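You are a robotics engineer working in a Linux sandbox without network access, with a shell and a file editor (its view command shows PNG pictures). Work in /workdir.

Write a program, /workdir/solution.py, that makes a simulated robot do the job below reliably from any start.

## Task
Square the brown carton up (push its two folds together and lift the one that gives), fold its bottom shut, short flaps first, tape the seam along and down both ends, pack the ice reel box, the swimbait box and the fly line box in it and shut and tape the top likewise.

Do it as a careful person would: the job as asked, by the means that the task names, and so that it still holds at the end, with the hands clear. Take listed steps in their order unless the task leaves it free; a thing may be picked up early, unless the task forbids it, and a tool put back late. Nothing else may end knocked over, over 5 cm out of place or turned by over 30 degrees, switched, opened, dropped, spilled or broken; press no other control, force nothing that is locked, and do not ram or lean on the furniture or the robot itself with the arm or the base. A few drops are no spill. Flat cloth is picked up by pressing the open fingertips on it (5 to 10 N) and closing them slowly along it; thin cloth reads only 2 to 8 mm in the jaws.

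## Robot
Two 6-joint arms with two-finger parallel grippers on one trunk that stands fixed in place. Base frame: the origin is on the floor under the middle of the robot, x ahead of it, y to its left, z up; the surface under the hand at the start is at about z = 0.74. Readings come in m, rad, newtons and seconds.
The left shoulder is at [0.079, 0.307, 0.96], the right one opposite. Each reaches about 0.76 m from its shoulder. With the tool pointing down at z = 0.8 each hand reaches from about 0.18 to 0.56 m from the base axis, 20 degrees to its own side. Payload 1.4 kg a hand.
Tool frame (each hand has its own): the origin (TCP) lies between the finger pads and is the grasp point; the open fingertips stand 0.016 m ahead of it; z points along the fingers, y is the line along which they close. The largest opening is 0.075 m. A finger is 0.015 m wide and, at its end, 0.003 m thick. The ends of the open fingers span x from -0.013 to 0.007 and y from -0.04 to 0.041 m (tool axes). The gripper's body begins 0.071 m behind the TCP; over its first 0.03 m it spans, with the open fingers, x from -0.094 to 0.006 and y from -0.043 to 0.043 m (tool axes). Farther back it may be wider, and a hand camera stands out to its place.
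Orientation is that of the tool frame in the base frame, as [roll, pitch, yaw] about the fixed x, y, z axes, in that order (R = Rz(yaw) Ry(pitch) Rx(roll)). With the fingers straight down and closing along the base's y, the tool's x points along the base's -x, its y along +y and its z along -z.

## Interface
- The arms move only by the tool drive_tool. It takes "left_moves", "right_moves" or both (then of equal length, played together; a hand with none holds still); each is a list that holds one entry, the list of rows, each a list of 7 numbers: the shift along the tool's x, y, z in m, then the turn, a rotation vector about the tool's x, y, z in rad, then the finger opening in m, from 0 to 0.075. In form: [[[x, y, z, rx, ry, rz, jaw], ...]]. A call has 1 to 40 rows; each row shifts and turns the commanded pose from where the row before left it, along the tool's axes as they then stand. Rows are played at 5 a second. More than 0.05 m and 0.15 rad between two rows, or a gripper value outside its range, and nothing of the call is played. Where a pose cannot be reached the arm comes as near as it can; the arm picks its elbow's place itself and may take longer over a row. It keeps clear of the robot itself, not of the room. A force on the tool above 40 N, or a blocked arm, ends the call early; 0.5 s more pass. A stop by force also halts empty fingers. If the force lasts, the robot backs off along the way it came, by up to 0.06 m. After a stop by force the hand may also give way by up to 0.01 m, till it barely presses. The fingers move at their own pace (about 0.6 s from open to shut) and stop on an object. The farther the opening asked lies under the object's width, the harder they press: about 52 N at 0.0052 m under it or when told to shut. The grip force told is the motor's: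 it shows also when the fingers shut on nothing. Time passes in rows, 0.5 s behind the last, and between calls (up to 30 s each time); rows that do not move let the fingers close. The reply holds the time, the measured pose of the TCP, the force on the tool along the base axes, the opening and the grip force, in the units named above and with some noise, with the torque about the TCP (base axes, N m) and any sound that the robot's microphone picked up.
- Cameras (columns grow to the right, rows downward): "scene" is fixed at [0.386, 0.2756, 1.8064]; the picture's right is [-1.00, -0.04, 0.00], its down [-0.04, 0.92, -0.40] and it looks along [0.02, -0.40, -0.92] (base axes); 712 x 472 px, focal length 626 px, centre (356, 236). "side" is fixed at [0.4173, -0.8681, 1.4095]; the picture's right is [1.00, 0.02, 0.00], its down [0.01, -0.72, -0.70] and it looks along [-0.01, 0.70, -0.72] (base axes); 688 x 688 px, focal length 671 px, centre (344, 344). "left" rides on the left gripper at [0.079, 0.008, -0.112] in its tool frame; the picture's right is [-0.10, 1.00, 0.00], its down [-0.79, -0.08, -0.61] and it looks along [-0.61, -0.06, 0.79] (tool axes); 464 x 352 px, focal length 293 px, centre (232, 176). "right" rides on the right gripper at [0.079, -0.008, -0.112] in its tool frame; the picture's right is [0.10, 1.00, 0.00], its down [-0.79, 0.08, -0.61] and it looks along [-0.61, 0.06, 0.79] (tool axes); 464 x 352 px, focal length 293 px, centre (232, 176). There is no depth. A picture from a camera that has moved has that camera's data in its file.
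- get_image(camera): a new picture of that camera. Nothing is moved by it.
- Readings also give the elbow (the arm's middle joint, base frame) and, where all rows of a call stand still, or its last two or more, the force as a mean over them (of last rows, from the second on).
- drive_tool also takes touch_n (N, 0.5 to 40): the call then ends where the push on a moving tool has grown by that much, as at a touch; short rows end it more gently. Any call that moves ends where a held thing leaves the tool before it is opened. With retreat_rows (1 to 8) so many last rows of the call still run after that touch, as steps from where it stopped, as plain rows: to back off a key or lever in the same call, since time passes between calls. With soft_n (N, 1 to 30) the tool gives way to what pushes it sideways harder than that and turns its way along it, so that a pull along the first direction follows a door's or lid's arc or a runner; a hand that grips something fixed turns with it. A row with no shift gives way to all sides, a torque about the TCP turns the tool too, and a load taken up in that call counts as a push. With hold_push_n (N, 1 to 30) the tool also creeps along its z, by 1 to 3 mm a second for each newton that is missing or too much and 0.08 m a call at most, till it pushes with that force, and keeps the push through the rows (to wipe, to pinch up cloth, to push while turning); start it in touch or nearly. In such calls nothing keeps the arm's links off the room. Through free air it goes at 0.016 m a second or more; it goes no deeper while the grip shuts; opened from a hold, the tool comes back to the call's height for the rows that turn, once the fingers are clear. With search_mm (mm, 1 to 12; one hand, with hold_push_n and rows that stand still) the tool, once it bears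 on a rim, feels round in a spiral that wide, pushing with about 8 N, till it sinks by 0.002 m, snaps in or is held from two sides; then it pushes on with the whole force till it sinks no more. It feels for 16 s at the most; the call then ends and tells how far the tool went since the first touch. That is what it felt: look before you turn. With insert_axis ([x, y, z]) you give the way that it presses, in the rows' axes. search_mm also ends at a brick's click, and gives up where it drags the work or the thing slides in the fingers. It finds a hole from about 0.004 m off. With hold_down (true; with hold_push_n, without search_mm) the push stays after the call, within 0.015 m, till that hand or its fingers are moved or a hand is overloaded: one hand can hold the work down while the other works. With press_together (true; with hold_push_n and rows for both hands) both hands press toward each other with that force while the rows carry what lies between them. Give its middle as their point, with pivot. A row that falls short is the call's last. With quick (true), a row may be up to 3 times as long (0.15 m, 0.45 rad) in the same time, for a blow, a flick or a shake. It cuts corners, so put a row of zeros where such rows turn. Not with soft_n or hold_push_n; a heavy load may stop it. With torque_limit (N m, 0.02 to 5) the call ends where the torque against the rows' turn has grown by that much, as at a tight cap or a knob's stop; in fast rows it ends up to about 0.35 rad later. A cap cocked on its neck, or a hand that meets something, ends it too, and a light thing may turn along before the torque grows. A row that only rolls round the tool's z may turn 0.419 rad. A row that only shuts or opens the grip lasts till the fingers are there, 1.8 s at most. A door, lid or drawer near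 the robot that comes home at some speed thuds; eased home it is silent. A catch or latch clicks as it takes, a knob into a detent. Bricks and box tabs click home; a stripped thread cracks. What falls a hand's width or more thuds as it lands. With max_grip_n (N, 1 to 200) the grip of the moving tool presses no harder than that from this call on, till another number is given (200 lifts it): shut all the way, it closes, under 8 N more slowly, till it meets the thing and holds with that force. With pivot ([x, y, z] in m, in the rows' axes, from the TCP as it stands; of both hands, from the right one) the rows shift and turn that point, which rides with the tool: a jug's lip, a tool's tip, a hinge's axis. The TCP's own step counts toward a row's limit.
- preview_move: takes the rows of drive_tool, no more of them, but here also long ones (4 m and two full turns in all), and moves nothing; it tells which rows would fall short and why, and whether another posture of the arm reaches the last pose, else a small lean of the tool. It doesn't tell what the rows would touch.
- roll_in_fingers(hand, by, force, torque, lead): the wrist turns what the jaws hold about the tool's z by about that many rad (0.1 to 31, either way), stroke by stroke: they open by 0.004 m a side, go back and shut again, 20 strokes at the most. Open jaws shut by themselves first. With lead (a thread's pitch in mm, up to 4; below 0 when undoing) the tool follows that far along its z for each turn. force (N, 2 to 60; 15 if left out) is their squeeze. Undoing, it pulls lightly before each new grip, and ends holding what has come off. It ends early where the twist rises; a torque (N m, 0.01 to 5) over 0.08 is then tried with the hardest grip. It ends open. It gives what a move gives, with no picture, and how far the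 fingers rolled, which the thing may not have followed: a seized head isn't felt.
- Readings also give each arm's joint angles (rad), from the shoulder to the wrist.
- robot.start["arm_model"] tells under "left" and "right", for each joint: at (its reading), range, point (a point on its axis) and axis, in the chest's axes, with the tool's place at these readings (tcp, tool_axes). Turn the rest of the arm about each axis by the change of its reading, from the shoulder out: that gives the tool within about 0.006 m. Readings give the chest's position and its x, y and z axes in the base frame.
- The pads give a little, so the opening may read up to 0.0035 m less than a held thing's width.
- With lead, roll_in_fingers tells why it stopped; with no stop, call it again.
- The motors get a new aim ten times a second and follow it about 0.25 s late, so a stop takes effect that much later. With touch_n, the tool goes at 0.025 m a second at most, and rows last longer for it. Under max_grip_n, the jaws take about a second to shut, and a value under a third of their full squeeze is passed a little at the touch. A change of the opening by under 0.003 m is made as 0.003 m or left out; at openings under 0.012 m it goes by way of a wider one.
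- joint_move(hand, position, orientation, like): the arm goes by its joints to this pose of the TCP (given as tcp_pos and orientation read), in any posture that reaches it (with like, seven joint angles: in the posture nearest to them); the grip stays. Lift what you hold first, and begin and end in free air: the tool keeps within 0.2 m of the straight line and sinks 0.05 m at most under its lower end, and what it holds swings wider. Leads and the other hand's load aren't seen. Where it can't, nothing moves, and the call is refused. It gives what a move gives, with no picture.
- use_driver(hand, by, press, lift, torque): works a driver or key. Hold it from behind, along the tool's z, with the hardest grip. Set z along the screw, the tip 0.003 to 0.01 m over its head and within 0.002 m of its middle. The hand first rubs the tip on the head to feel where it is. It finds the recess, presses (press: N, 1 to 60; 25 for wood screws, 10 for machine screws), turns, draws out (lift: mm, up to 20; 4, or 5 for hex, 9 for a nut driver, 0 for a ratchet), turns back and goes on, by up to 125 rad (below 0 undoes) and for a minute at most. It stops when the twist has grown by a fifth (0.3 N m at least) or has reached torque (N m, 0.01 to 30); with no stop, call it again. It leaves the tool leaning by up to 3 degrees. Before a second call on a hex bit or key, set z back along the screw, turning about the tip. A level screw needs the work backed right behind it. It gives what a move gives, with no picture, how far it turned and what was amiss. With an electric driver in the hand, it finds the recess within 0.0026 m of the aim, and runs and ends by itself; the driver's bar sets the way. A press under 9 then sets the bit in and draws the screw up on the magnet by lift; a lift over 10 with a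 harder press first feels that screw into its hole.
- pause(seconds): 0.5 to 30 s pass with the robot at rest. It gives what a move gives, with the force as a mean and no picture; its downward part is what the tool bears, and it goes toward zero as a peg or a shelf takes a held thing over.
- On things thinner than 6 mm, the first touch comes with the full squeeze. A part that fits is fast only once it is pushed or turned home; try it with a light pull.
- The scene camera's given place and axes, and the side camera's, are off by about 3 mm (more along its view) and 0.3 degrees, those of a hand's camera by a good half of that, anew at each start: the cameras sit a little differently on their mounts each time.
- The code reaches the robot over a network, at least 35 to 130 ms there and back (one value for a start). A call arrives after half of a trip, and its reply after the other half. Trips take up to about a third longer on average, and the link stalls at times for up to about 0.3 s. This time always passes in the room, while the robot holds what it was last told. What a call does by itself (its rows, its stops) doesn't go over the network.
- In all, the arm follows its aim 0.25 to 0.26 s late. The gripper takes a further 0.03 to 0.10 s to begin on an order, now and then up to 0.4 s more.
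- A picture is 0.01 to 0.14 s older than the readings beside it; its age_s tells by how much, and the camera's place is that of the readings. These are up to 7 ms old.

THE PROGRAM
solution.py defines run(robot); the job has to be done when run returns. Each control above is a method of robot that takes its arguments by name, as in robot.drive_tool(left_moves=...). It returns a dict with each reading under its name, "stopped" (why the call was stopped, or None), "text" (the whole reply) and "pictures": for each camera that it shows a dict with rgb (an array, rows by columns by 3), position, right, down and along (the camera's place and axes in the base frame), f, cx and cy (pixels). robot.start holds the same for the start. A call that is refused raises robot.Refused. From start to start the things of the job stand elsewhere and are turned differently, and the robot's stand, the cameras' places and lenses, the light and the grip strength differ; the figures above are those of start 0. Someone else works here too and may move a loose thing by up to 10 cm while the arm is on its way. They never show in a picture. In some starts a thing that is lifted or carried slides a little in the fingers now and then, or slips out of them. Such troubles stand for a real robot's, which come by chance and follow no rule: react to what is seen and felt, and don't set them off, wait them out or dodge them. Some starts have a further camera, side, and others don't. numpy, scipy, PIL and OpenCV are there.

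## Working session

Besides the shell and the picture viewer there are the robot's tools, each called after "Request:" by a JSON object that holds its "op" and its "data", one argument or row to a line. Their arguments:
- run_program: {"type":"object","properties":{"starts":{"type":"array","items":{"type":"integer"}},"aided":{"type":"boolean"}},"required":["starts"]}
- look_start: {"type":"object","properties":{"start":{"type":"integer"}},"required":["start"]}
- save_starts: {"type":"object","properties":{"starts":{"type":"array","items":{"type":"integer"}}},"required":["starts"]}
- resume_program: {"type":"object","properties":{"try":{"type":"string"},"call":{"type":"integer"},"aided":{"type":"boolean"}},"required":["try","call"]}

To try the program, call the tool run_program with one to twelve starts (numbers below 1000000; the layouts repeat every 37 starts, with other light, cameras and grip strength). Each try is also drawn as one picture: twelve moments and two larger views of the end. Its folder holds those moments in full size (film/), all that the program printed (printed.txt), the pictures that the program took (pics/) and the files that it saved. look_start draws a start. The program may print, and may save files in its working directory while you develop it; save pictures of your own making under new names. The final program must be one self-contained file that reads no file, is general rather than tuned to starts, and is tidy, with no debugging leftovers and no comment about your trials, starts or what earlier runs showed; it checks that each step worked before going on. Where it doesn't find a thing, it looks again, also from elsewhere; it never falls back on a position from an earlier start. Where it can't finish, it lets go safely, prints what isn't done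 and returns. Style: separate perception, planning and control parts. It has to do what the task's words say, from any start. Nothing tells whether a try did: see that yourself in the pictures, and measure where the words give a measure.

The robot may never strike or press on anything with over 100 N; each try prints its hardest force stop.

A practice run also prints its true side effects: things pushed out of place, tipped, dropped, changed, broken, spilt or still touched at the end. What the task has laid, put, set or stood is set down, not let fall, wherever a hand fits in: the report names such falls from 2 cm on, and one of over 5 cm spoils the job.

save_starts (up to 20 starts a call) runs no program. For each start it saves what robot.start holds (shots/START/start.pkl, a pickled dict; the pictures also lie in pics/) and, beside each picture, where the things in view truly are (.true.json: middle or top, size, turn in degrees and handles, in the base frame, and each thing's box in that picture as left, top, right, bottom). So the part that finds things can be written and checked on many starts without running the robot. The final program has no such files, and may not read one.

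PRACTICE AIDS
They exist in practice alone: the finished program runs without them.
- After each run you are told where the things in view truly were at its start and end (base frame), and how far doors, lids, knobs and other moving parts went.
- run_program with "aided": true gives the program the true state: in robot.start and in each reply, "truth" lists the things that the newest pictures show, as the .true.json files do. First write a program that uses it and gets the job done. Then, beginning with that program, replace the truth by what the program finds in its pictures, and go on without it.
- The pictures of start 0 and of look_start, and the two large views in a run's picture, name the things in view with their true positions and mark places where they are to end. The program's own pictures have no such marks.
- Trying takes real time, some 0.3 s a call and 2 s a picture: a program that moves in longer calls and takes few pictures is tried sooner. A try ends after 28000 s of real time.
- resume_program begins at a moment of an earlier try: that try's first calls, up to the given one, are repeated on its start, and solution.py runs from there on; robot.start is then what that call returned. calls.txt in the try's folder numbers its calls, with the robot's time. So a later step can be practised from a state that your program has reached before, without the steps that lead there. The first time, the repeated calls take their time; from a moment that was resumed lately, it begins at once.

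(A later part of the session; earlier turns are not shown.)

```bash
cd /workdir && cat src/10_geometry* src/20_arm* src/22_shapes* src/25_clearance*
```

```text
import contextlib
import copy
import functools
import itertools

import cv2
import numpy as np
from scipy import ndimage
from scipy.spatial import ConvexHull
from scipy.spatial.transform import Rotation

# ----------------------------------------------------------------------------------------------
# Geometry: poses are 4 x 4 matrices in the base frame (or stacks of them), lengths in m, angles in rad
# ----------------------------------------------------------------------------------------------

X, Y, Z = np.eye(3)
DEG = np.pi / 180
HANDS = ("left", "right")
SIDE = {"left": 1.0, "right": -1.0}
OTHER = {"left": "right", "right": "left"}


def vec(*values):
    return np.array(values, float)


def unit(v):
    return v / np.linalg.norm(v, axis=-1, keepdims=True)


def dot(a, b):
    return np.sum(a * b, axis=-1)


def cross(a, b):
    return a[..., [1, 2, 0]] * b[..., [2, 0, 1]] - a[..., [2, 0, 1]] * b[..., [1, 2, 0]]


def wrap(angle, period=2 * np.pi):
    return (angle + period / 2) % period - period / 2


def swung(first, second, angle):
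    """The direction that lies so far from the first toward the second, which is square to it."""
    angle = np.asarray(angle)[..., None]
    return np.cos(angle) * first + np.sin(angle) * second


def heading(direction):
    return np.arctan2(direction[..., 1], direction[..., 0])


def rot(rotvec):
    rotvec = np.asarray(rotvec, float)
    if rotvec.ndim == 1:
        return cv2.Rodrigues(rotvec)[0]
    return Rotation.from_rotvec(rotvec.reshape(-1, 3)).as_matrix().reshape(rotvec.shape + (3,))


def rotvec_of(matrix):
    return Rotation.from_matrix(matrix[:3, :3]).as_rotvec()


def pose(position=(0, 0, 0), axes=np.eye(3)):
    result = np.zeros(np.broadcast_shapes(np.shape(position)[:-1], axes.shape[:-2]) + (4, 4))
    result[..., :3, :3], result[..., :3, 3], result[..., 3, 3] = axes, position, 1
    return result


def upright(position, yaw):
    return pose(position, rot(np.asarray(yaw)[..., None] * Z))


def inverse(frame):
    axes = np.swapaxes(frame[..., :3, :3], -1, -2)
    return pose(-dot(axes, frame[..., None, :3, 3]), axes)


def apply(frame, points):
    """One point, or rows of points, carried from a frame (or from each of a stack) into its parent."""
    points = np.asarray(points, float)
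    origin = frame[..., :3, 3] if points.ndim == 1 else frame[..., None, :3, 3]
    return points @ np.swapaxes(frame[..., :3, :3], -1, -2) + origin


def shifted(frame, by):
    return pose(frame[..., :3, 3] + by, frame[..., :3, :3])


def turned(frame, rotvec, about):
    return pose(about, rot(rotvec)) @ shifted(frame, -np.asarray(about))


def between(first, second, share):
    share = np.asarray(share)[..., None]
    turn = rotvec_of(first[:3, :3].T @ second[:3, :3])
    return pose(first[:3, 3] + share * (second[:3, 3] - first[:3, 3]), first[:3, :3] @ rot(share * turn))


def gap(first, second):
    """Distance and angle between two poses."""
    cosine = (np.sum(first[..., :3, :3] * second[..., :3, :3], axis=(-1, -2)) - 1) / 2
    return np.linalg.norm(second[..., :3, 3] - first[..., :3, 3], axis=-1), np.arccos(np.clip(cosine, -1, 1))


def tool_axes(along, toward_camera):
    """Tool orientation with the fingers along one direction and the tool's x nearest to another."""
    y = unit(cross(along, toward_camera))
    z = np.broadcast_to(unit(along), y.shape)
    return np.stack([cross(y, z), y, z], axis=-1)


def placed(point, axes, at):
    """The pose with these axes that brings one of its own points to a place."""
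    return pose(at - dot(axes, np.asarray(point)[..., None, :]), axes)


def grid(*ranges):
    """All combinations of the values, as one flat array for each range."""
    return [values.ravel() for values in np.meshgrid(*ranges, indexing="ij")]


# ----------------------------------------------------------------------------------------------
# The arm's kinematics
# ----------------------------------------------------------------------------------------------

ARM_BASE = {"left": vec(0.06, 0.3, 0.96), "right": vec(0.06, -0.3, 0.96)}
SHOULDER_OFFSET, UPPER_ARM, FOREARM, FOREARM_BEND, WRIST_LINK = 0.02, 0.264, 0.2522, 0.2403, 0.074
WRIST_IN_TOOL = vec(-0.044, 0, -0.1663)
TIP = vec(-0.003, 0, 0.016)
JOINT_LOW = vec(-2.58, -1.535, 0.30, -1.535, -1.535, -2.059)
JOINT_HIGH = vec(2.58, 2.059, 3.054, 1.535, 1.535, 2.059)
SERVO_GIVE = 1 / vec(320, 400, 300, 15, 15, 15)
LINK_GIVE = vec(1.5, 1.7, 0.7, 8, 8, 8) / 1000
LINK_MASSES = vec(1.0, 1.0, 0.35, 0.35, 0.6)


def arm_posture(hand, tool):
    """Joint angles (yaw, shoulder, elbow, wrist pitch, wrist yaw, roll) and the arm's corner points."""
    centre = apply(tool, WRIST_IN_TOOL)
    yaw = heading(centre - ARM_BASE[hand])
    out = swung(X, Y, yaw)
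    along = tool[..., :3, 2]
    pitch = np.arctan2(dot(along, out), along[..., 2]) % (2 * np.pi)
    link, axis = swung(Z, out, pitch), swung(Z, out, pitch - np.pi / 2)
    wrist_yaw = np.arctan2(dot(cross(link, along), axis), dot(link, along))
    roll = np.arctan2(dot(tool[..., :3, 1], axis), -dot(tool[..., :3, 0], axis))
    shoulder = ARM_BASE[hand] + SHOULDER_OFFSET * out
    wrist = centre - WRIST_LINK * link
    span = wrist - shoulder
    cosine = (dot(span, span) - UPPER_ARM ** 2 - FOREARM ** 2) / (2 * UPPER_ARM * FOREARM)
    bend = np.arccos(np.clip(cosine, -1, 1))
    lift = np.arctan2(dot(span, out), span[..., 2]) - np.arctan2(FOREARM * np.sin(bend),
                                                                 UPPER_ARM + FOREARM * np.cos(bend))
    elbow = shoulder + UPPER_ARM * swung(Z, out, lift)
    bend = bend + FOREARM_BEND
    joints = [yaw, lift, bend - 2 * np.maximum(cosine - 1, 0), pitch - lift - bend, wrist_yaw, roll]
    return np.stack(joints, axis=-1), (shoulder, elbow, wrist, centre)


def reach_margin(hand, tool):
    """How far the nearest joint is from its end; below zero where the pose is out of reach."""
    joints = arm_posture(hand, tool)[0]
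    return np.minimum(joints - JOINT_LOW, JOINT_HIGH - joints).min(axis=-1)


def arm_forward(hand, joints):
    """Tool pose for these joint angles, with a point on each joint's axis and the axes."""
    yaw, lift, bend, wrist_pitch, wrist_yaw, roll = np.moveaxis(joints, -1, 0)
    out = swung(X, Y, yaw)
    across = cross(Z, out)
    pitch = lift + bend + wrist_pitch
    link, axis = swung(Z, out, pitch), swung(Z, out, pitch - np.pi / 2)
    shoulder = ARM_BASE[hand] + SHOULDER_OFFSET * out
    elbow = shoulder + UPPER_ARM * swung(Z, out, lift)
    wrist = elbow + FOREARM * swung(Z, out, lift + bend - FOREARM_BEND)
    centre = wrist + WRIST_LINK * link
    along = swung(link, cross(axis, link), wrist_yaw)
    axes = tool_axes(along, swung(-axis, cross(axis, along), roll))
    points = np.stack([shoulder - SHOULDER_OFFSET * out, shoulder, elbow, wrist, centre, centre], axis=-2)
    turns = np.stack([Z + 0 * out, across, across, across, axis, along], axis=-2)
    return placed(WRIST_IN_TOOL, axes, centre), points, turns


def joint_torques(hand, tool, force, point=TIP):
    _, points, turns = arm_forward(hand, arm_posture(hand, tool)[0])
    return dot(cross(turns, apply(tool, point)[..., None, :] - points), np.asarray(force)[..., None, :])


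def bent(hand, tool, change):
    """The tool's pose after small changes of the joint angles."""
    return arm_forward(hand, arm_posture(hand, tool)[0] + change)[0]


def pressing(hand, tool, force, point=TIP):
    """The pose to command so that the soft arm holds the tool here while its point pushes with a force."""
    return bent(hand, tool, joint_torques(hand, tool, force, point) * (SERVO_GIVE + LINK_GIVE))


def sag(hand, tool):
    """How far the arm's own weight bends each joint, unseen by the motors."""
    _, points, turns = arm_forward(hand, arm_posture(hand, tool)[0])
    shoulder, elbow, wrist, centre = np.moveaxis(points, -2, 0)[1:5]
    middles = [(shoulder + elbow) / 2, (elbow + wrist) / 2, 0.3 * wrist + 0.7 * centre, centre,
               apply(tool, (-0.044, 0, -0.09))]
    torques = sum(-9.81 * mass * cross(turns, middle[..., None, :] - points)[..., 2] * (np.arange(6) < link + 2)
                  for link, (mass, middle) in enumerate(zip(LINK_MASSES, middles)))
    return torques * LINK_GIVE


# ----------------------------------------------------------------------------------------------
# Shapes of the things. A carton's frame lies amid its walls, x along the seam, z toward the end at work
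# ----------------------------------------------------------------------------------------------

TABLE = 0.74
BOARD, FLAP = 0.0035, 0.0764
INSIDE = vec(0.22, 0.15)
SIDES = (X, -X, Y, -Y)
SHORTS, LONGS = (0, 1), (2, 3)
SHUT = np.pi / 2
LID = 0.0524
FLAT = 2 * DEG
CARTON, GUN, LEAFLET = "brown carton", "tape gun", "leaflet"
ITEMS = {"ice reel box": ("blue", (0.085, 0.056, 0.04)),
         "fly line box": ("yellow", (0.09, 0.052, 0.035)),
         "swimbait box": ("green", (0.125, 0.045, 0.03))}
HANDLE, ROLL, ROLLER = vec(-0.091, -0.017, 0), vec(0.036, 0.0085, 0), vec(0.1415, -0.0505, 0)
ROLLER_RADIUS, GUN_WEIGHT, GUN_WEIGHT_POINT = 0.012, 4.0, vec(0.02, 0, 0)
GUN_PROPPED = []
CORNERS = np.column_stack(grid(*[[-1, 1]] * 3))


class Block:
    """A box."""

    def __init__(self, frame, size):
        self.frame, self.half = frame, np.asarray(size, float) / 2

    def corners(self):
        return apply(self.frame, CORNERS * self.half)

    def local(self, points):
        return (points - self.frame[:3, 3]) @ self.frame[:3, :3]

    def distance(self, points):
        beyond = np.abs(self.local(points)) - self.half
        outside = np.maximum(beyond, 0)
        return np.sqrt(dot(outside, outside)) + np.minimum(beyond.max(axis=-1), 0)

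    def hides(self, eye, points):
        """Whether the box lies between the eye and each point."""
        start, way = self.local(eye), self.local(points) - self.local(eye) + 1e-12
        first, second = (-self.half - start) / way, (self.half - start) / way
        enters, leaves = np.minimum(first, second).max(axis=-1), np.maximum(first, second).min(axis=-1)
        return (enters < leaves) & (enters < 1) & (leaves > 0)

    def balls(self, pitch=0.04):
        """Balls that fill the box."""
        radius = min(self.half.min(), pitch / 2)
        ticks = [np.linspace(radius - h, h - radius, int(np.ceil(2 * (h - radius) / pitch)) + 1) for h in self.half]
        points = np.column_stack(grid(*ticks))
        return np.column_stack([apply(self.frame, points), np.full(len(points), radius)])

    def rim(self, inset, pitch):
        """Points a little within the box's edges."""
        half = np.maximum(self.half - inset, 0)
        points = np.column_stack(grid(*[np.linspace(-h, h, int(np.ceil(2 * h / pitch)) + 1) for h in half]))
        return apply(self.frame, points[np.isclose(np.abs(points), half).sum(axis=1) >= 2])


def moved(frame, blocks, grown=0.0):
    return [Block(frame @ block.frame, 2 * (block.half + grown)) for block in blocks]


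def disc(middle, radius, height, strips=6):
    size = 2 * radius * np.cos(np.pi / 2 / strips), 2 * radius * np.sin(np.pi / 2 / strips), height
    return [Block(upright(middle, np.pi * k / strips), size) for k in range(strips)]


def crease(side):
    """The middle of the upper crease of the wall that faces this way."""
    return side * (np.append(INSIDE, 0) + BOARD) / 2 + Z * (0.0467 if side[0] else 0.0506)


def span(side):
    return INSIDE[1] if side[0] else INSIDE[0]


def wall(side):
    return Block(pose(crease(side) * (1, 1, 0), np.column_stack([Z, cross(side, Z), side])),
                 (2 * crease(side)[2], span(side), BOARD))


def flap(side, angle, end=1):
    """A flap of the upper (1) or lower (-1) end; its x runs out from the crease and its z faces outward."""
    out, face = swung(end * Z, -side, angle), swung(side, end * Z, angle)
    return Block(pose(crease(side) * (1, 1, end) + out * FLAP / 2, np.column_stack([out, cross(face, out), face])),
                 (FLAP, span(side) - 2 * BOARD, BOARD))


def lying(place, opened):
    """The frame of a carton that lies on a long wall at this place, whose x runs to the fold that lifts."""
    height = BOARD + INSIDE[1] / 2 * np.sin(opened)
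    return place @ pose(height * Z + INSIDE[1] / 2 * np.cos(opened) * X, np.column_stack([X, Z, -Y]))


class Thing:
    """Something on the table: coloured parts to know it by, solid blocks to keep clear of, and its pose."""

    def __init__(self, name, parts, solids):
        self.name, self.parts, self.solids = name, parts, solids
        self.frame = None

    def blocks(self, grown=0.0):
        return [] if self.frame is None else moved(self.frame, self.solids, grown)

    def corners(self):
        return np.vstack([block.corners() for block in self.solids])

    def load(self, grip):
        """The thing as balls in the frame of the tool that holds it so."""
        return np.vstack([block.balls(0.03) for block in moved(inverse(grip), self.solids)])

    def resting(self, frames):
        """These poses, raised or lowered onto the table."""
        return shifted(frames, (TABLE - apply(frames, self.corners())[..., 2].min(axis=-1))[..., None] * Z)


class Carton(Thing):
    """Four walls that may lean, with flaps at both ends; their angles are in the order of SIDES."""

    def __init__(self, lean=FLAT - SHUT, upper=(0, 0, 0, 0), lower=(0, 0, 0, 0), frame=None):
        self.lean, self.upper, self.lower = lean, vec(*upper), vec(*lower)
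        hinge = -INSIDE[1] / 2 * Y
        skew = INSIDE[1] * (swung(Y, -X, lean) - Y)
        self.seats = [shifted(turned(pose(), lean * Z, hinge + side * INSIDE[0] / 2), -skew / 2) if side[0]
                      else pose(skew * side[1] / 2) for side in SIDES]
        solids = [moved(seat, [wall(side), flap(side, high), flap(side, low, -1)])
                  for seat, side, high, low in zip(self.seats, SIDES, upper, lower)]
        super().__init__(CARTON, {"card": sum(solids, [])}, sum(solids, []))
        self.frame = frame

    def changed(self, **changes):
        return Carton(**{"lean": self.lean, "upper": self.upper, "lower": self.lower, "frame": self.frame, **changes})

    def folded(self, flaps, angle):
        return self.changed(upper=np.where(np.isin(range(4), flaps), angle, self.upper))

    def seat(self, index):
        """The frame in which one wall and its flaps lie as they would in a square carton."""
        return self.frame @ self.seats[index]

    def without_flap(self, index):
        return [block for k, block in enumerate(self.blocks()) if k != 3 * index + 1]

    def hull(self):
        low, high = self.corners().min(axis=0), self.corners().max(axis=0)
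        return Block(self.frame @ pose((low + high) / 2), high - low)

    def place(self):
        """Where the lower wall of a lying carton is."""
        return self.frame @ inverse(lying(pose(), self.lean + SHUT))

    def is_flat(self):
        return self.lean < 2 * FLAT - SHUT

    def stands(self):
        return self.frame[2, 2] > 0.7

    def half_turned(self):
        """The same carton, described with its x and y reversed."""
        order = [1, 0, 3, 2]
        return Carton(self.lean, self.upper[order], self.lower[order], self.frame @ pose(axes=rot(np.pi * Z)))

    def rightward(self):
        """The same carton, described with its x toward the robot's right."""
        return self.half_turned() if self.frame[1, 0] > 0 else self

    def other_end(self):
        """The same carton, described with the other end as the one at work."""
        order = [0, 1, 3, 2]
        return Carton(-self.lean, self.lower[order], self.upper[order], self.frame @ pose(axes=rot(np.pi * X)))


def item(name):
    colour, size = ITEMS[name]
    return Thing(name, {colour: [Block(pose(), size)]}, [Block(pose(), size)])


def tape_gun():
    """Its x runs from the handle to the nose; it lies on its steel plate, with z up."""
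    handle = Block(pose(HANDLE), (0.125, 0.022, 0.032))
    nose = Block(pose((0.1215, -0.035, 0)), (0.064, 0.055, 0.058))
    return Thing(GUN, {"red": [handle] + disc(ROLL + 0.0225 * Z, 0.0375, 0.003)},
                 [handle, nose] + disc(ROLL, 0.054, 0.058, strips=3))


def leaflet():
    """A board that leans back from its lower edge, with a stand behind it."""
    up = swung(Z, X, 24 * DEG)
    board = Block(pose(0.1475 * up, np.column_stack([up, Y, cross(up, Y)])), (0.295, 0.42, 0.002))
    return Thing(LEAFLET, {"paper": [board]}, [board, Block(pose((0.145, 0, 0.1)), (0.11, 0.42, 0.2))])


# ----------------------------------------------------------------------------------------------
# The robot's shape and its clearance. Arms are sets of balls, obstacles are blocks
# ----------------------------------------------------------------------------------------------

OPEN = 0.075
FINGER_BALLS = np.array(
    [(x, 0.002, 0.012, 0.004) for x in (-0.009, 0.001)]
    + [(x, 0.003, -0.002, 0.005) for x in (-0.018, -0.008, 0.001)]
    + [(x, 0.005, -0.02, 0.007) for x in (-0.031, -0.016, -0.001)]
    + [(x, 0.008, -0.04, 0.009) for x in (-0.05, -0.027, -0.004)]
    + [(x, 0.011, -0.064, 0.012) for x in (-0.09, -0.062, -0.034, -0.006)])
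PALM_BALLS = np.array(
    [(x, y, -0.083, 0.016) for x in (-0.082, -0.044, -0.008) for y in (-0.03, 0, 0.03)]
    + [(-0.044, 0, -0.11, 0.031), (-0.044, 0, -0.14, 0.031), (-0.085, 0, -0.11, 0.018)]
    + [(x, 0, -0.123, 0.009) for x in (0, 0.02, 0.04, 0.06)] + [(0.085, 0, -0.123, 0.018)])
LINK_RADII = vec(0.036, 0.036, 0.045, 0.04, 0.04, 0.04, 0.04, 0.05, 0.04, 0.04, 0.04, 0.05)
LIMB_ENDS = (15, 30, 39, 42, 47, 49, 55, 59)
FINGERS, PALM, LINKS, UPPER_LINK = slice(0, 30), slice(30, 47), slice(47, 59), slice(55, 59)
TABLE_BLOCK = Block(pose((0.6, 0, TABLE - 0.25)), (1.0, 2.4, 0.5))
TRUNK = [Block(pose((0, 0, 0.83)), (0.32, 0.88, 0.07)), Block(pose((-0.02, 0, 1.3)), (0.09, 0.09, 1.0))]
PLINTHS = [Block(pose(base - 0.06 * Z), (0.09, 0.09, 0.1)) for base in ARM_BASE.values()]


def with_radii(points, radii):
    return np.concatenate([points, np.broadcast_to(radii[:, None], points.shape[:-1] + (1,))], axis=-1)


def moved_balls(frame, balls):
    return with_radii(apply(frame, balls[:, :3]), balls[:, 3])


def arm_balls(hand, tool, opening, load=None):
    """Fingers, palm, links and, last, what the hand carries."""
    finger = FINGER_BALLS + (0, opening / 2, 0, 0)
    joints, (shoulder, elbow, wrist, centre) = arm_posture(hand, tool)
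    motor = centre + 0.035 * swung(Z, swung(X, Y, joints[..., 0]), joints[..., 1:4].sum(axis=-1) - np.pi / 2)
    links = [centre, motor] + [wrist + share * (elbow - wrist) for share in np.linspace(0, 1, 6)]
    links += [elbow + share * (shoulder - elbow) for share in (0.25, 0.5, 0.75, 1)]
    balls = [moved_balls(tool, np.vstack([finger, finger * (1, -1, 1, 1), PALM_BALLS])),
             with_radii(np.stack(links, axis=-2), LINK_RADII)]
    return np.concatenate(balls + ([] if load is None else [moved_balls(tool, load)]), axis=-2)


def clearance(balls, blocks):
    gaps = [(block.distance(balls[..., :3]) - balls[..., 3]).min(axis=-1) for block in blocks]
    return np.min(gaps, axis=0) if gaps else np.ones(balls.shape[:-2])


def spacing(first, second):
    """Smallest gap between two sets of balls."""
    a, b = first[..., :3], second[..., :3]
    squares = dot(a, a)[..., None] + dot(b, b)[..., None, :] - 2 * a @ np.swapaxes(b, -1, -2)
    return (np.sqrt(np.abs(squares)) - first[..., 3, None] - second[..., None, :, 3]).min(axis=(-1, -2))


def own_room(balls):
    """How far an arm and its load stay from the robot's body and from the arm's own upper part."""
    outer = np.delete(balls, np.arange(LINKS.start, LINKS.stop), axis=-2)
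    return np.min([clearance(balls, TRUNK), clearance(outer, PLINTHS) - 0.015,
                   spacing(outer, balls[..., UPPER_LINK, :]) - 0.02], axis=0)


def joint_line(start, end, step=0.04):
    count = int(np.ceil(np.abs((end - start) * (1, 1, 1, 0.6, 0.5, 0.4)).max() / step)) + 1
    return np.linspace(start, end, count + 1)[1:]


def shortened(hand, line, is_open, random, rounds=150):
    """A way by the joints with its detours cut, a few joints at a time."""
    def length(joints):
        tools = arm_forward(hand, joints)[0]
        distance, angle = gap(tools[:-1], tools[1:])
        return np.sum(distance * (1 + 10 * np.maximum(tools[1:, 2, 3] - 1.05, 0)) + 0.1 * angle)

    for _ in range(rounds):
        first, last = np.sort(random.choice(len(line), 2, replace=False))
        part = line[first:last + 1]
        trial = part + random.choice([0, 0.4, 1], 6) * (np.linspace(part[0], part[-1], len(part)) - part)
        if length(trial) < length(part) - 0.002 and is_open(trial):
            line[first:last + 1] = trial
    return line


def free_path(hand, start, goal, room, wanted=0.025, attempts=1500):
    """Tool poses along a way by the joints that keeps room(tools) over the wanted clearance, or None.

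    Close to either end the way may be as tight as that end is.
    """
    ends = [np.clip(arm_posture(hand, tool)[0], JOINT_LOW + 0.02, JOINT_HIGH - 0.02) for tool in (start, goal)]
    tight = [(tool, room(tool) - 0.002) for tool in (start, goal)]

    def is_open(line):
        tools = arm_forward(hand, line)[0]
        need = np.min([least + 0.3 * np.maximum(gap(tools, end)[0] - 0.01, 0) for end, least in tight], axis=0)
        ahead = dot(apply(tools, WRIST_IN_TOOL) - ARM_BASE[hand], swung(X, Y, line[:, 0]))
        return ahead.min() > 0.08 and np.all(room(tools) >= np.minimum(need, wanted))

    if is_open(joint_line(*ends)):
        return [*arm_forward(hand, joint_line(*ends))[0], goal]
    random, trees = np.random.default_rng(0), [[[end]] for end in ends]
    for attempt in range(attempts):
        grown, other = trees[attempt % 2], trees[1 - attempt % 2]
        branch = grown[random.integers(len(grown))]
        step = random.normal(size=6) * (0.5, 0.5, 0.5, 1, 1, 1) - (0, 0.3, 0.2, 0, 0, 0)
        joints = np.clip(branch[-1] + step * random.choice([0.1, 0.3, 0.6]), JOINT_LOW + 0.1, JOINT_HIGH - 0.1)
        if is_open(joint_line(branch[-1], joints)):
            grown.append(branch + [joints])
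            for twig in sorted(other, key=lambda b: np.linalg.norm(b[-1] - joints))[:2]:
                if is_open(joint_line(joints, twig[-1])):
                    way = (grown[-1] + twig[::-1])[::1 - 2 * (attempt % 2)]
                    line = np.vstack([way[0], *map(joint_line, way, way[1:])])
                    return [*arm_forward(hand, shortened(hand, line, is_open, random)[1:])[0], goal]
    return None
```

```bash
cd /workdir && cat src/40_scene* src/45_plan_carry* src/49_plan_places* src/60_rig*
```

```text
# ----------------------------------------------------------------------------------------------
# Planning: the scene, and the rating of moves. A worth is the least margin of any joint, in rad,
# or the least clearance, with a centimetre counted as a quarter of a radian
# ----------------------------------------------------------------------------------------------

AMPLE, PER_METRE, LEAST = 0.4, 25, 0.04


class Mishap(Exception):
    """A step has gone wrong; it may be tried again."""


class Stuck(Exception):
    """A step cannot be done."""


class Scene:
    """What is known of the table and of the things on it."""

    def __init__(self):
        self.things, self.table = {}, None

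    @property
    def carton(self):
        return self.things[CARTON]

    def put(self, thing):
        self.things[thing.name] = thing

    def having(self, *things):
        """A copy of the scene in which these things are otherwise."""
        twin = copy.copy(self)
        twin.things = {**self.things, **{thing.name: thing for thing in things}}
        return twin

    def without(self, *names):
        twin = copy.copy(self)
        twin.things = {name: thing for name, thing in self.things.items() if name not in names}
        return twin

    def blocks(self, *but):
        """The things as obstacles, a carton as its hull."""
        groups = [[thing.hull()] if name == CARTON else thing.blocks(0.008 * (name == LEAFLET))
                  for name, thing in self.things.items() if name not in but]
        return sum(groups, [])

    def hiding(self, name):
        """What may hide a thing from a camera."""
        return TRUNK + PLINTHS + [block for other, thing in self.things.items() if other != name
                                  for block in thing.blocks()]

    def inland(self, points):
        """How far points lie within the table's edges."""
        return -(points[..., :2] @ self.table[:, :2].T + self.table[:, 2]).max(axis=-1)


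def attitudes(tilts, step=20):
    """Tool orientations with the fingers leaning by these angles from straight down, every way round."""
    tilt, azimuth, roll = grid(np.array(tilts) * DEG, *[np.arange(0, 360, step) * DEG] * 2)
    along, level = swung(-Z, swung(X, Y, azimuth), tilt), swung(Y, -X, azimuth)
    return tool_axes(along, swung(level, cross(along, level), roll))[(tilt > 0) | (azimuth == 0)]


def worth(hand, tools, opening, blocks, load=None, slack=0.0, score=None):
    """The worth of each candidate; tools are stacked by moment, then by candidate. Slack adds to the clearance."""
    tools = np.asarray(tools)
    reach = reach_margin(hand, tools).min(axis=0)
    score = np.minimum(reach - 0.6 * np.maximum(reach - AMPLE / 2, 0), AMPLE if score is None else score)
    for moment in tools:
        keep = np.flatnonzero(score > 0)
        for part in np.array_split(keep, len(keep) // 500 + 1) if len(keep) else ():
            balls = arm_balls(hand, moment[part], opening, load)
            room = np.minimum(clearance(balls, blocks) + slack, own_room(balls) / 2)
            score[part] = np.minimum(score[part], PER_METRE * room)
    return score


def best(score, what):
    index = np.unravel_index(np.argmax(score), np.shape(score))
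    if score[index] < LEAST:
        raise Mishap("the arms find no way to " + what)
    return index if len(index) > 1 else index[0]


def best_plan(planner, choices, worth_of):
    """The best plan that a planner makes for any of these choices."""
    plans, failure = [], None
    for choice in choices:
        try:
            plans.append(planner(choice))
        except Mishap as mishap:
            failure = mishap
    if not plans:
        raise failure
    return max(plans, key=worth_of)


def apart(first, second):
    """The worth of the gap between the two arms."""
    return 5 * (spacing(first[..., 1::2, :], second[..., 1::2, :]) - 0.025)


def best_pair(tools, scores, openings, what, count=40):
    """For each hand the index of its candidate, so that both are good and the arms stay apart."""
    picks, balls = {}, {}
    for hand in HANDS:
        order = np.argsort(-scores[hand])[:max(np.sum(scores[hand] > scores[hand].max() / 2), 1)]
        picks[hand] = order[np.unique(np.int32(np.linspace(0, 1, count) ** 2 * (len(order) - 1)))]
        balls[hand] = arm_balls(hand, np.asarray(tools[hand])[:, picks[hand]], openings[hand])
    gaps = np.min([apart(left[:, None], right) for left, right in zip(*balls.values())], axis=0)
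    left, right = (scores[hand][picks[hand]] for hand in HANDS)
    score = np.minimum(np.minimum.outer(left, right), gaps) + 0.02 * np.add.outer(left, right)
    return {hand: picks[hand][index] for hand, index in zip(HANDS, best(score, what))}, score.max()


class Stroke:
    """Tool poses in turn, each with the force that a point of the tool is to push with there."""

    def __init__(self, hand, tools, forces=(0, 0, 0), points=TIP, worth=0.0):
        self.hand, self.tools, self.worth = hand, np.asarray(tools), worth
        self.forces, self.points = (np.broadcast_to(values, (len(tools), 3)) for values in (forces, points))

    def moved(self, shift):
        return Stroke(self.hand, shift @ self.tools, self.forces @ shift[:3, :3].T, self.points, self.worth)

    def aims(self):
        return [pressing(self.hand, *moment) for moment in zip(self.tools, self.forces, self.points)]


# ----------------------------------------------------------------------------------------------
# Planning: moving and turning the squared carton
# ----------------------------------------------------------------------------------------------

def carry_way(thing, goal, lift, count=9):
    """Poses from where a thing is to a goal, a little over the table all the way."""
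    return shifted(thing.resting(between(thing.frame, goal, np.linspace(0, 1, count))), lift * Z)


def way_room(scene, carton, way):
    """How far the carton stays from other things and from the robot's body."""
    hull = at(carton, pose()).hull()
    points = apply(way, hull.rim(0, 0.04)).reshape(-1, 3)
    return clearance(with_radii(points, np.zeros(len(points))), scene.blocks(CARTON) + TRUNK)


def plan_pinch(scene, goals, lift):
    """A hand, its grip on an upper flap, where it comes from, and the carton's way to one of the goals.

    The first goals are preferred.
    """
    carton = scene.carton
    all_grips, all_hovers, fits = pinches(carton)
    blocks, plans = scene.blocks(CARTON) + [TABLE_BLOCK], []
    for hand in HANDS:
        first = worth(hand, carton.frame @ np.array([all_hovers, all_grips]), PINCH_OPENING, blocks, score=fits)
        keep = np.argsort(-first)[:min(np.sum(first > LEAST), 400)]
        grips, hovers = all_grips[keep], all_hovers[keep]
        for rank, goal in enumerate(goals if len(keep) else ()):
            way = carry_way(carton, goal, lift)
            room = way_room(scene, carton, way) - min(way_room(scene, carton, way[:1]) - 0.01, 0)
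            frames = np.concatenate([carton.frame[None], way[::2], goal[None]])
            tools = np.concatenate([[carton.frame @ hovers], way[::2, None] @ grips, [goal @ hovers]])
            score = worth(hand, tools[1:], 0.01, blocks, score=np.minimum(first[keep], PER_METRE * room))
            for frame, moment in zip(frames, tools):
                good = score > 0
                links = arm_balls(hand, moment[good], 0)[:, LINKS]
                score[good] = np.minimum(score[good], PER_METRE * clearance(links, [at(carton, frame).hull()]) - 0.1)
            k = score.argmax()
            plans.append((score[k] - 0.002 * rank, hand, grips[k], hovers[k], np.concatenate([way, goal[None]])))
    return plans[best(vec(0, *[plan[0] for plan in plans]), "move the carton") - 1]


class Palms:
    """Candidate poses, in the carton's frame, that set both fingertips of a hand on a wall."""

    def __init__(self, scene, hand, side):
        carton = scene.carton
        round_about, slant, camera, spot = grid(np.arange(0, 360, 15) * DEG, np.arange(10, 61, 10) * DEG, vec(-1, 1),
                                                np.arange(-2, 3))
        leaning = swung(cross(Z, side), Z, round_about)
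        points = np.where(camera[:, None] > 0, TIP_HEEL, TIP_TOE)
        axes = tool_axes(-swung(side, leaning, slant), -camera[:, None] * leaning)
        along = SIDE[hand] * (span(side) / 4 - 0.019) * spot[:, None] * cross(Z, side)
        grips = placed(points, axes, side * (np.append(INSIDE, 0) / 2 + BOARD) + along)
        body = moved_balls(grips, np.vstack([FINGER_BALLS[5:] + (0, SPREAD / 2, 0, 0), PALM_BALLS]))
        self.hand, self.side, self.blocks = hand, side, scene.blocks(CARTON) + [TABLE_BLOCK]
        score = worth(hand, [carton.frame @ shifted(grips, 0.025 * side)], SPREAD, self.blocks + [carton.hull()],
                      score=np.where(clearance(body, [at(carton, pose()).hull()]) > 0.003, AMPLE, 0))
        self.grips, self.points, self.spots, self.score = (part[score > LEAST] for part in (grips, points, spot, score))

    def worths(self, way):
        """The worth of each candidate for carrying the carton along a way and letting it go."""
        tools = np.concatenate([way[1::2, None] @ shifted(self.grips, -0.008 * self.side),
                                [way[-1] @ shifted(self.grips, 0.025 * self.side)]])
        return worth(self.hand, tools, SPREAD, self.blocks, score=self.score)

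    def stroke(self, index, way, score):
        """Come to the wall, press, carry, ease off and leave."""
        way = np.concatenate([way[:1], way[:1], way, way[-1:], way[-1:]])
        off, firm = np.zeros((len(way), 1)), np.ones((len(way), 1))
        off[[0, -1]], firm[[0, 1, -2, -1]] = 0.025, 0
        return Stroke(self.hand, way @ shifted(self.grips[index], off * self.side),
                      -SQUEEZE * firm * (way[:, :3, :3] @ self.side), self.points[index], score)


def plan_squeeze(scene, goals, lift, axis=X):
    """Strokes in which both hands take the carton between them by two walls and carry it to one of the goals."""
    carton, plans = scene.carton, []
    pair = [Palms(scene, hand, axis * SIDE[hand] * np.sign(carton.frame[1, :3] @ axis)) for hand in HANDS]
    for rank, goal in enumerate(goals if all(len(palms.grips) for palms in pair) else ()):
        way = np.concatenate([carton.frame[None], carry_way(carton, goal, lift), goal[None]])
        room, scores = PER_METRE * way_room(scene, carton, way[2:]), [palms.worths(way) for palms in pair]
        for spot in range(-2, 3):
            facing = [np.where(palms.spots == spot, score, 0) for palms, score in zip(pair, scores)]
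            rating = min(room, *map(np.max, facing)) - 0.002 * rank - 2 * lift * abs(spot)
            plans.append((rating, way, [score.argmax() for score in facing]))
    score, way, picks = plans[best(vec(0, *[plan[0] for plan in plans]), "take the carton between them") - 1]
    return [palms.stroke(index, way, score) for palms, index in zip(pair, picks)], way[-1]


def plan_shove(scene, goals):
    """The squeeze, by either pair of walls, that slides the carton to one of the goals or else part of the way."""
    frame = scene.carton.frame
    for shift, turn in ((1, 1), (1, 0.5), (1, 0), (0.5, 0.5), (0.5, 0), (0, 0.5)):
        places = [pose(between(frame, goal, shift)[:3, 3], between(frame, goal, turn)[:3, :3]) for goal in goals]
        with contextlib.suppress(Mishap):
            return best_plan(functools.partial(plan_squeeze, scene, places, 0.002), (X, Y), lambda plan: plan[0][0].worth)
    raise Mishap("the arms find no way to slide the carton")


# ----------------------------------------------------------------------------------------------
# Planning: the places on the table at which both arms can do each part of the work
# ----------------------------------------------------------------------------------------------

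SQUARING_PLACE = upright(vec(0.41, -0.06, TABLE), -105 * DEG)
TAPING_PLACE = upright(vec(0.425, -0.19, TABLE), -45 * DEG)
ROLLING_PLACE = upright(vec(0.38, -0.1, TABLE), -55 * DEG)
TURNING_PLACE = upright(vec(0.39, -0.05, TABLE), -90 * DEG)
PACKING_PLACE = upright(vec(0.33, 0.05, TABLE), -60 * DEG)


def around(place, shift, turn):
    """Places near one, the nearest first."""
    steps = np.linspace(-1, 1, 9)
    x, y, yaw = grid(shift * steps, shift * steps, turn * steps[::2])
    order = np.argsort(np.hypot(x, y) + 0.15 * np.abs(yaw), kind="stable")
    return shifted(place @ upright(vec(0, 0, 0), yaw), np.column_stack([x, y, 0 * x]))[order]


def free_places(scene, carton, places, attitude=np.eye(3), room=0.025):
    """The carton's poses at those places where it has the table under it and keeps clear of other things."""
    frames = carton.resting(places @ pose(axes=attitude))
    rim = apply(frames, at(carton, pose()).hull().rim(0, 0.03))
    free = clearance(with_radii(rim, np.zeros(rim.shape[1])), scene.blocks(CARTON) + TRUNK) > room
    return frames[free & (scene.inland(rim).min(axis=1) > -0.015)]


def untwisted(carton):
    """The carton's axes with its heading taken out."""
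    return rot(-heading(carton.frame[:3, 0]) * Z) @ carton.frame[:3, :3]


def either_way(frames):
    """Each pose and its half turn about the vertical."""
    return np.array([frame @ upright(vec(0, 0, 0), turn) for frame in frames for turn in (0, np.pi)])


def taping_places(scene):
    return free_places(scene.without(*ITEMS), Carton(0), around(TAPING_PLACE, 0.06, 10 * DEG))


def packing_places(scene):
    return free_places(scene, Carton(0, lower=[SHUT] * 4), around(PACKING_PLACE, 0.08, 30 * DEG), room=0.012)


def plan_stand_up(scene):
    """The pinch that stands a lying carton on its far end, at the taping place if it can."""
    places = taping_places(scene)
    nearby = free_places(scene, Carton(0), around(shifted(TAPING_PLACE, (-0.04, 0.05, 0)), 0.04, 40 * DEG))
    goals = either_way(np.concatenate([places[:1], places[3:20:8], nearby[::40]]))
    return plan_pinch(scene, [scene.carton.resting(goal) for goal in goals], 0.02)


def rolling_places(scene):
    """Poses for the carton, as it now rests, from which it can be rolled."""
    carton = scene.carton
    place = ROLLING_PLACE if carton.frame[2, 2] < -0.7 else TURNING_PLACE
    return free_places(scene, carton, around(place, 0.04, 10 * DEG), untwisted(carton), room=0.012)


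def plan_roll(scene):
    """The squeeze that rolls the carton a quarter turn, on its way to standing open end up."""
    carton = scene.carton
    if carton.frame[2, 2] < -0.7:
        goals = free_places(scene, carton, around(TURNING_PLACE, 0.04, 10 * DEG), rot(SHUT * X), room=0.012)[:80:4]
    else:
        places = free_places(scene, carton, around(shifted(TURNING_PLACE, -0.04 * X), 0.04, 20 * DEG), room=0.012)
        goals = np.concatenate([packing_places(scene)[:40:8], places[:80:4]])
    return plan_squeeze(scene, goals, 0.015)


def squaring_worths(scene, places):
    """How good these places are for squaring the carton: in reach, on the table and clear of the other things."""
    room, support = flat_room(scene, places)
    return np.min([Squaring(places, FLAT).worth(scene.blocks(CARTON)), 20 * room, 10 * support + 0.1], axis=0)


def stand_up_worth(scene, place):
    try:
        return plan_stand_up(scene.having(Carton(0, frame=lying(place, SHUT))))[0]
    except Mishap:
        return 0


def plan_squaring_place(scene):
    """Where to square the carton, so that it is also handy for standing it up; and the worth of that place."""
    places = around(SQUARING_PLACE, 0.06, 8 * DEG)
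    score = squaring_worths(scene, places)
    distance, angle = gap(places, SQUARING_PLACE)
    plans = []
    for index in np.argsort(distance + 0.15 * angle - np.minimum(score, 0.22))[:12]:
        plans.append((places[index], min(score[index], stand_up_worth(scene, places[index]) + 0.02)))
        if plans[-1][1] > 0.2:
            break
    return max(plans, key=lambda plan: plan[1])


# ----------------------------------------------------------------------------------------------
# Control: the arms
# ----------------------------------------------------------------------------------------------

ROW_TIME, MOST_ROWS = 0.2, 40


def thinned(start, path, shift, turn):
    """Few of a way's poses, with about this shift or turn between them."""
    poses = np.array([start, *path])
    distance, angle = gap(poses[:-1], poses[1:])
    cost = np.append(0, np.cumsum(np.maximum(np.maximum(distance / shift, angle / turn), 1e-6)))
    places = np.interp(np.linspace(0, cost[-1], int(np.ceil(1.05 * cost[-1])) + 1)[1:], cost, np.arange(len(poses)))
    return [between(poses[k], poses[k + 1], place - k)
            for place, k in zip(places, np.minimum(places.astype(int), len(poses) - 2))]


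class Rig:
    """The robot, driven by the true poses of its hands."""

    def __init__(self, robot, scene):
        self.robot, self.scene, self.reading = robot, scene, robot.start
        self.calibration = Calibration(robot.start)
        self.sent = {hand: read_pose(robot.start, hand) for hand in HANDS}
        self.openings = dict.fromkeys(HANDS, OPEN)
        self.held, self.fallen, self.heard = {}, set(), []
        eyes = [picture["position"] for camera, picture in robot.start["pictures"].items() if camera not in HANDS]
        self.rests = {hand: plan_rest(hand, eyes) for hand in HANDS}

    def at(self, hand):
        return self.calibration.true(hand, read_pose(self.reading, hand))

    def gap(self, hand):
        return self.reading[hand + "_finger_gap"]

    def force(self, hand):
        return np.array(self.reading[hand + "_contact_force"])

    def load(self, hand):
        if hand in self.held:
            name, grip = self.held[hand]
            return self.scene.things[name].load(grip)

    def balls(self, hand):
        return arm_balls(hand, self.at(hand), self.gap(hand), self.load(hand))

    def view(self, camera, picture=None):
        picture = picture or self.robot.get_image(camera=camera)["pictures"][camera]
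        return View(camera, picture, self.calibration, [arm_balls(h, self.at(h), self.gap(h)) for h in HANDS])

    def bearing(self, hand, tools):
        """The poses to aim at, so that a heavy load does not pull the hand down from these."""
        name, grip = self.held.get(hand, (None, None))
        return pressing(hand, tools, GUN_WEIGHT * Z, apply(inverse(grip), GUN_WEIGHT_POINT)) if name == GUN else tools

    def follow(self, paths, speed=0.1, spin=0.6, still=0, **options):
        """Move hands together through equally many poses each. Gives whether a wanted touch has ended the move."""
        aims = {hand: np.concatenate([[self.sent[hand]], self.calibration.read(hand, self.bearing(hand, np.array(path)))])
                for hand, path in paths.items()}
        distance, angle = np.max([gap(path[:-1], path[1:]) for path in aims.values()], axis=0)
        counts = np.ceil(np.maximum(distance / speed, angle / spin) / ROW_TIME - 0.02).astype(int)
        steps = [(k, (n + 1) / count) for k, count in enumerate(counts) for n in range(count)]
        steps += [(len(counts) - 1, 1)] * max(still, not steps)
        for first in range(0, len(steps), MOST_ROWS):
            moves = {}
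            for hand, path in aims.items():
                rows = []
                for k, share in steps[first:first + MOST_ROWS]:
                    aim = between(path[k], path[k + 1], share)
                    step, self.sent[hand] = inverse(self.sent[hand]) @ aim, aim
                    rows.append([float(value) for value in (*step[:3, 3], *rotvec_of(step), self.openings[hand])])
                moves[hand + "_moves"] = [rows]
            trouble = self.call(self.robot.drive_tool, **moves, **options)
            if trouble:
                self.sent.update({hand: read_pose(self.reading, hand) for hand in paths})
                if "touch_n" in options and "touch" in trouble:
                    return True
                raise Mishap(trouble)
        return False

    def call(self, control, **arguments):
        """Gives what has cut the call short, if anything."""
        try:
            self.reading = control(**arguments)
        except self.robot.Refused as refusal:
            return "refused: " + str(refusal)
        lines = self.reading["text"].split("\n")
        self.heard += [line for line in lines if line.startswith("heard")]
        if self.reading["stopped"]:
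            self.sent = {hand: read_pose(self.reading, hand) for hand in HANDS}
        self.fallen |= {self.release(hand) for hand in list(self.held) if self.gap(hand) < 0.012}
        for hand, (name, grip) in self.held.items():
            self.scene.put(at(self.scene.things[name], self.at(hand) @ inverse(grip)))
        return self.reading["stopped"] or next((line for line in lines if "out of reach" in line), None)

    def release(self, hand):
        """Note that a hand carries its load no longer, and give the load's name."""
        return self.held.pop(hand)[0]

    def play(self, *strokes, **manner):
        return self.follow({stroke.hand: stroke.aims() for stroke in strokes}, **manner)

    def pause(self, seconds):
        self.call(self.robot.pause, seconds=seconds)

    def set_fingers(self, hand, opening, force=200, rows=4):
        self.openings[hand] = opening
        trouble = self.call(self.robot.drive_tool, max_grip_n=force,
                            **{hand + "_moves": [[[0.0] * 6 + [float(opening)]] * rows]})
        if trouble and "left the tool" not in trouble:
            raise Mishap(trouble)

    def room(self, hand, opening):
        """The clearance of an arm from everything else, as a function of its tool's poses."""
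        load, other = self.load(hand), self.balls(OTHER[hand])
        blocks = self.scene.blocks(*[name for name, _ in self.held.values()]) + [TABLE_BLOCK]

        def room(tools):
            balls = arm_balls(hand, tools, opening, load)
            return np.min([clearance(balls, blocks), own_room(balls), spacing(balls, other) - 0.03], axis=0)

        return room

    def travel(self, hand, goal, opening=None):
        """Take a hand through free air to a pose; the other arm makes way if it has to."""
        opening = self.openings[hand] if opening is None else opening
        self.make_way(hand, [goal])
        room = self.room(hand, self.gap(hand) if hand in self.held else max(opening, self.gap(hand)))
        path = free_path(hand, self.at(hand), goal, room)
        if path is None:
            raise Mishap(f"the {hand} arm finds no free way")
        self.openings[hand] = opening
        speed, spin = (0.16, 0.55) if hand in self.held else (0.24, 0.72)
        self.follow({hand: thinned(self.at(hand), path, speed * ROW_TIME, spin * ROW_TIME)}, speed, spin, still=1)
        distance, angle = gap(self.sent[hand], read_pose(self.reading, hand))
        if hand not in self.held and (distance > 0.004 or angle > 2 * DEG):
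            self.sent[hand] = read_pose(self.reading, hand)
            self.follow({hand: [goal]}, still=1)

    def make_way(self, hand, tools):
        """Draw the other arm back if it is idle and near any of these poses."""
        other = OTHER[hand]
        near = spacing(arm_balls(hand, np.array(tools), OPEN, self.load(hand)), self.balls(other)).min() < 0.06
        if near and other not in self.held and not self.resting(other):
            self.rest(other)

    def resting(self, hand):
        return gap(self.at(hand), self.rests[hand])[0] < 0.03

    def rest(self, *hands):
        for hand in hands:
            if not self.resting(hand):
                self.travel(hand, self.rests[hand])

    def withdraw(self, hand):
        """Back out of whatever the hand has stopped in."""
        self.sent[hand] = read_pose(self.reading, hand)
        if hand not in self.held and self.reading[hand + "_gripper_force"] > 2 and self.gap(hand) > BOARD / 3:
            self.set_fingers(hand, min(self.gap(hand) + 0.025, OPEN))
        if self.room(hand, self.gap(hand))(self.at(hand)) < 0.02:
            scene = self.scene.without(*[name for name, _ in self.held.values()])
            way = plan_withdrawal(scene, hand, self.at(hand), self.gap(hand), self.balls(OTHER[hand]), self.load(hand))
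            self.follow({hand: [way]}, 0.06)
```

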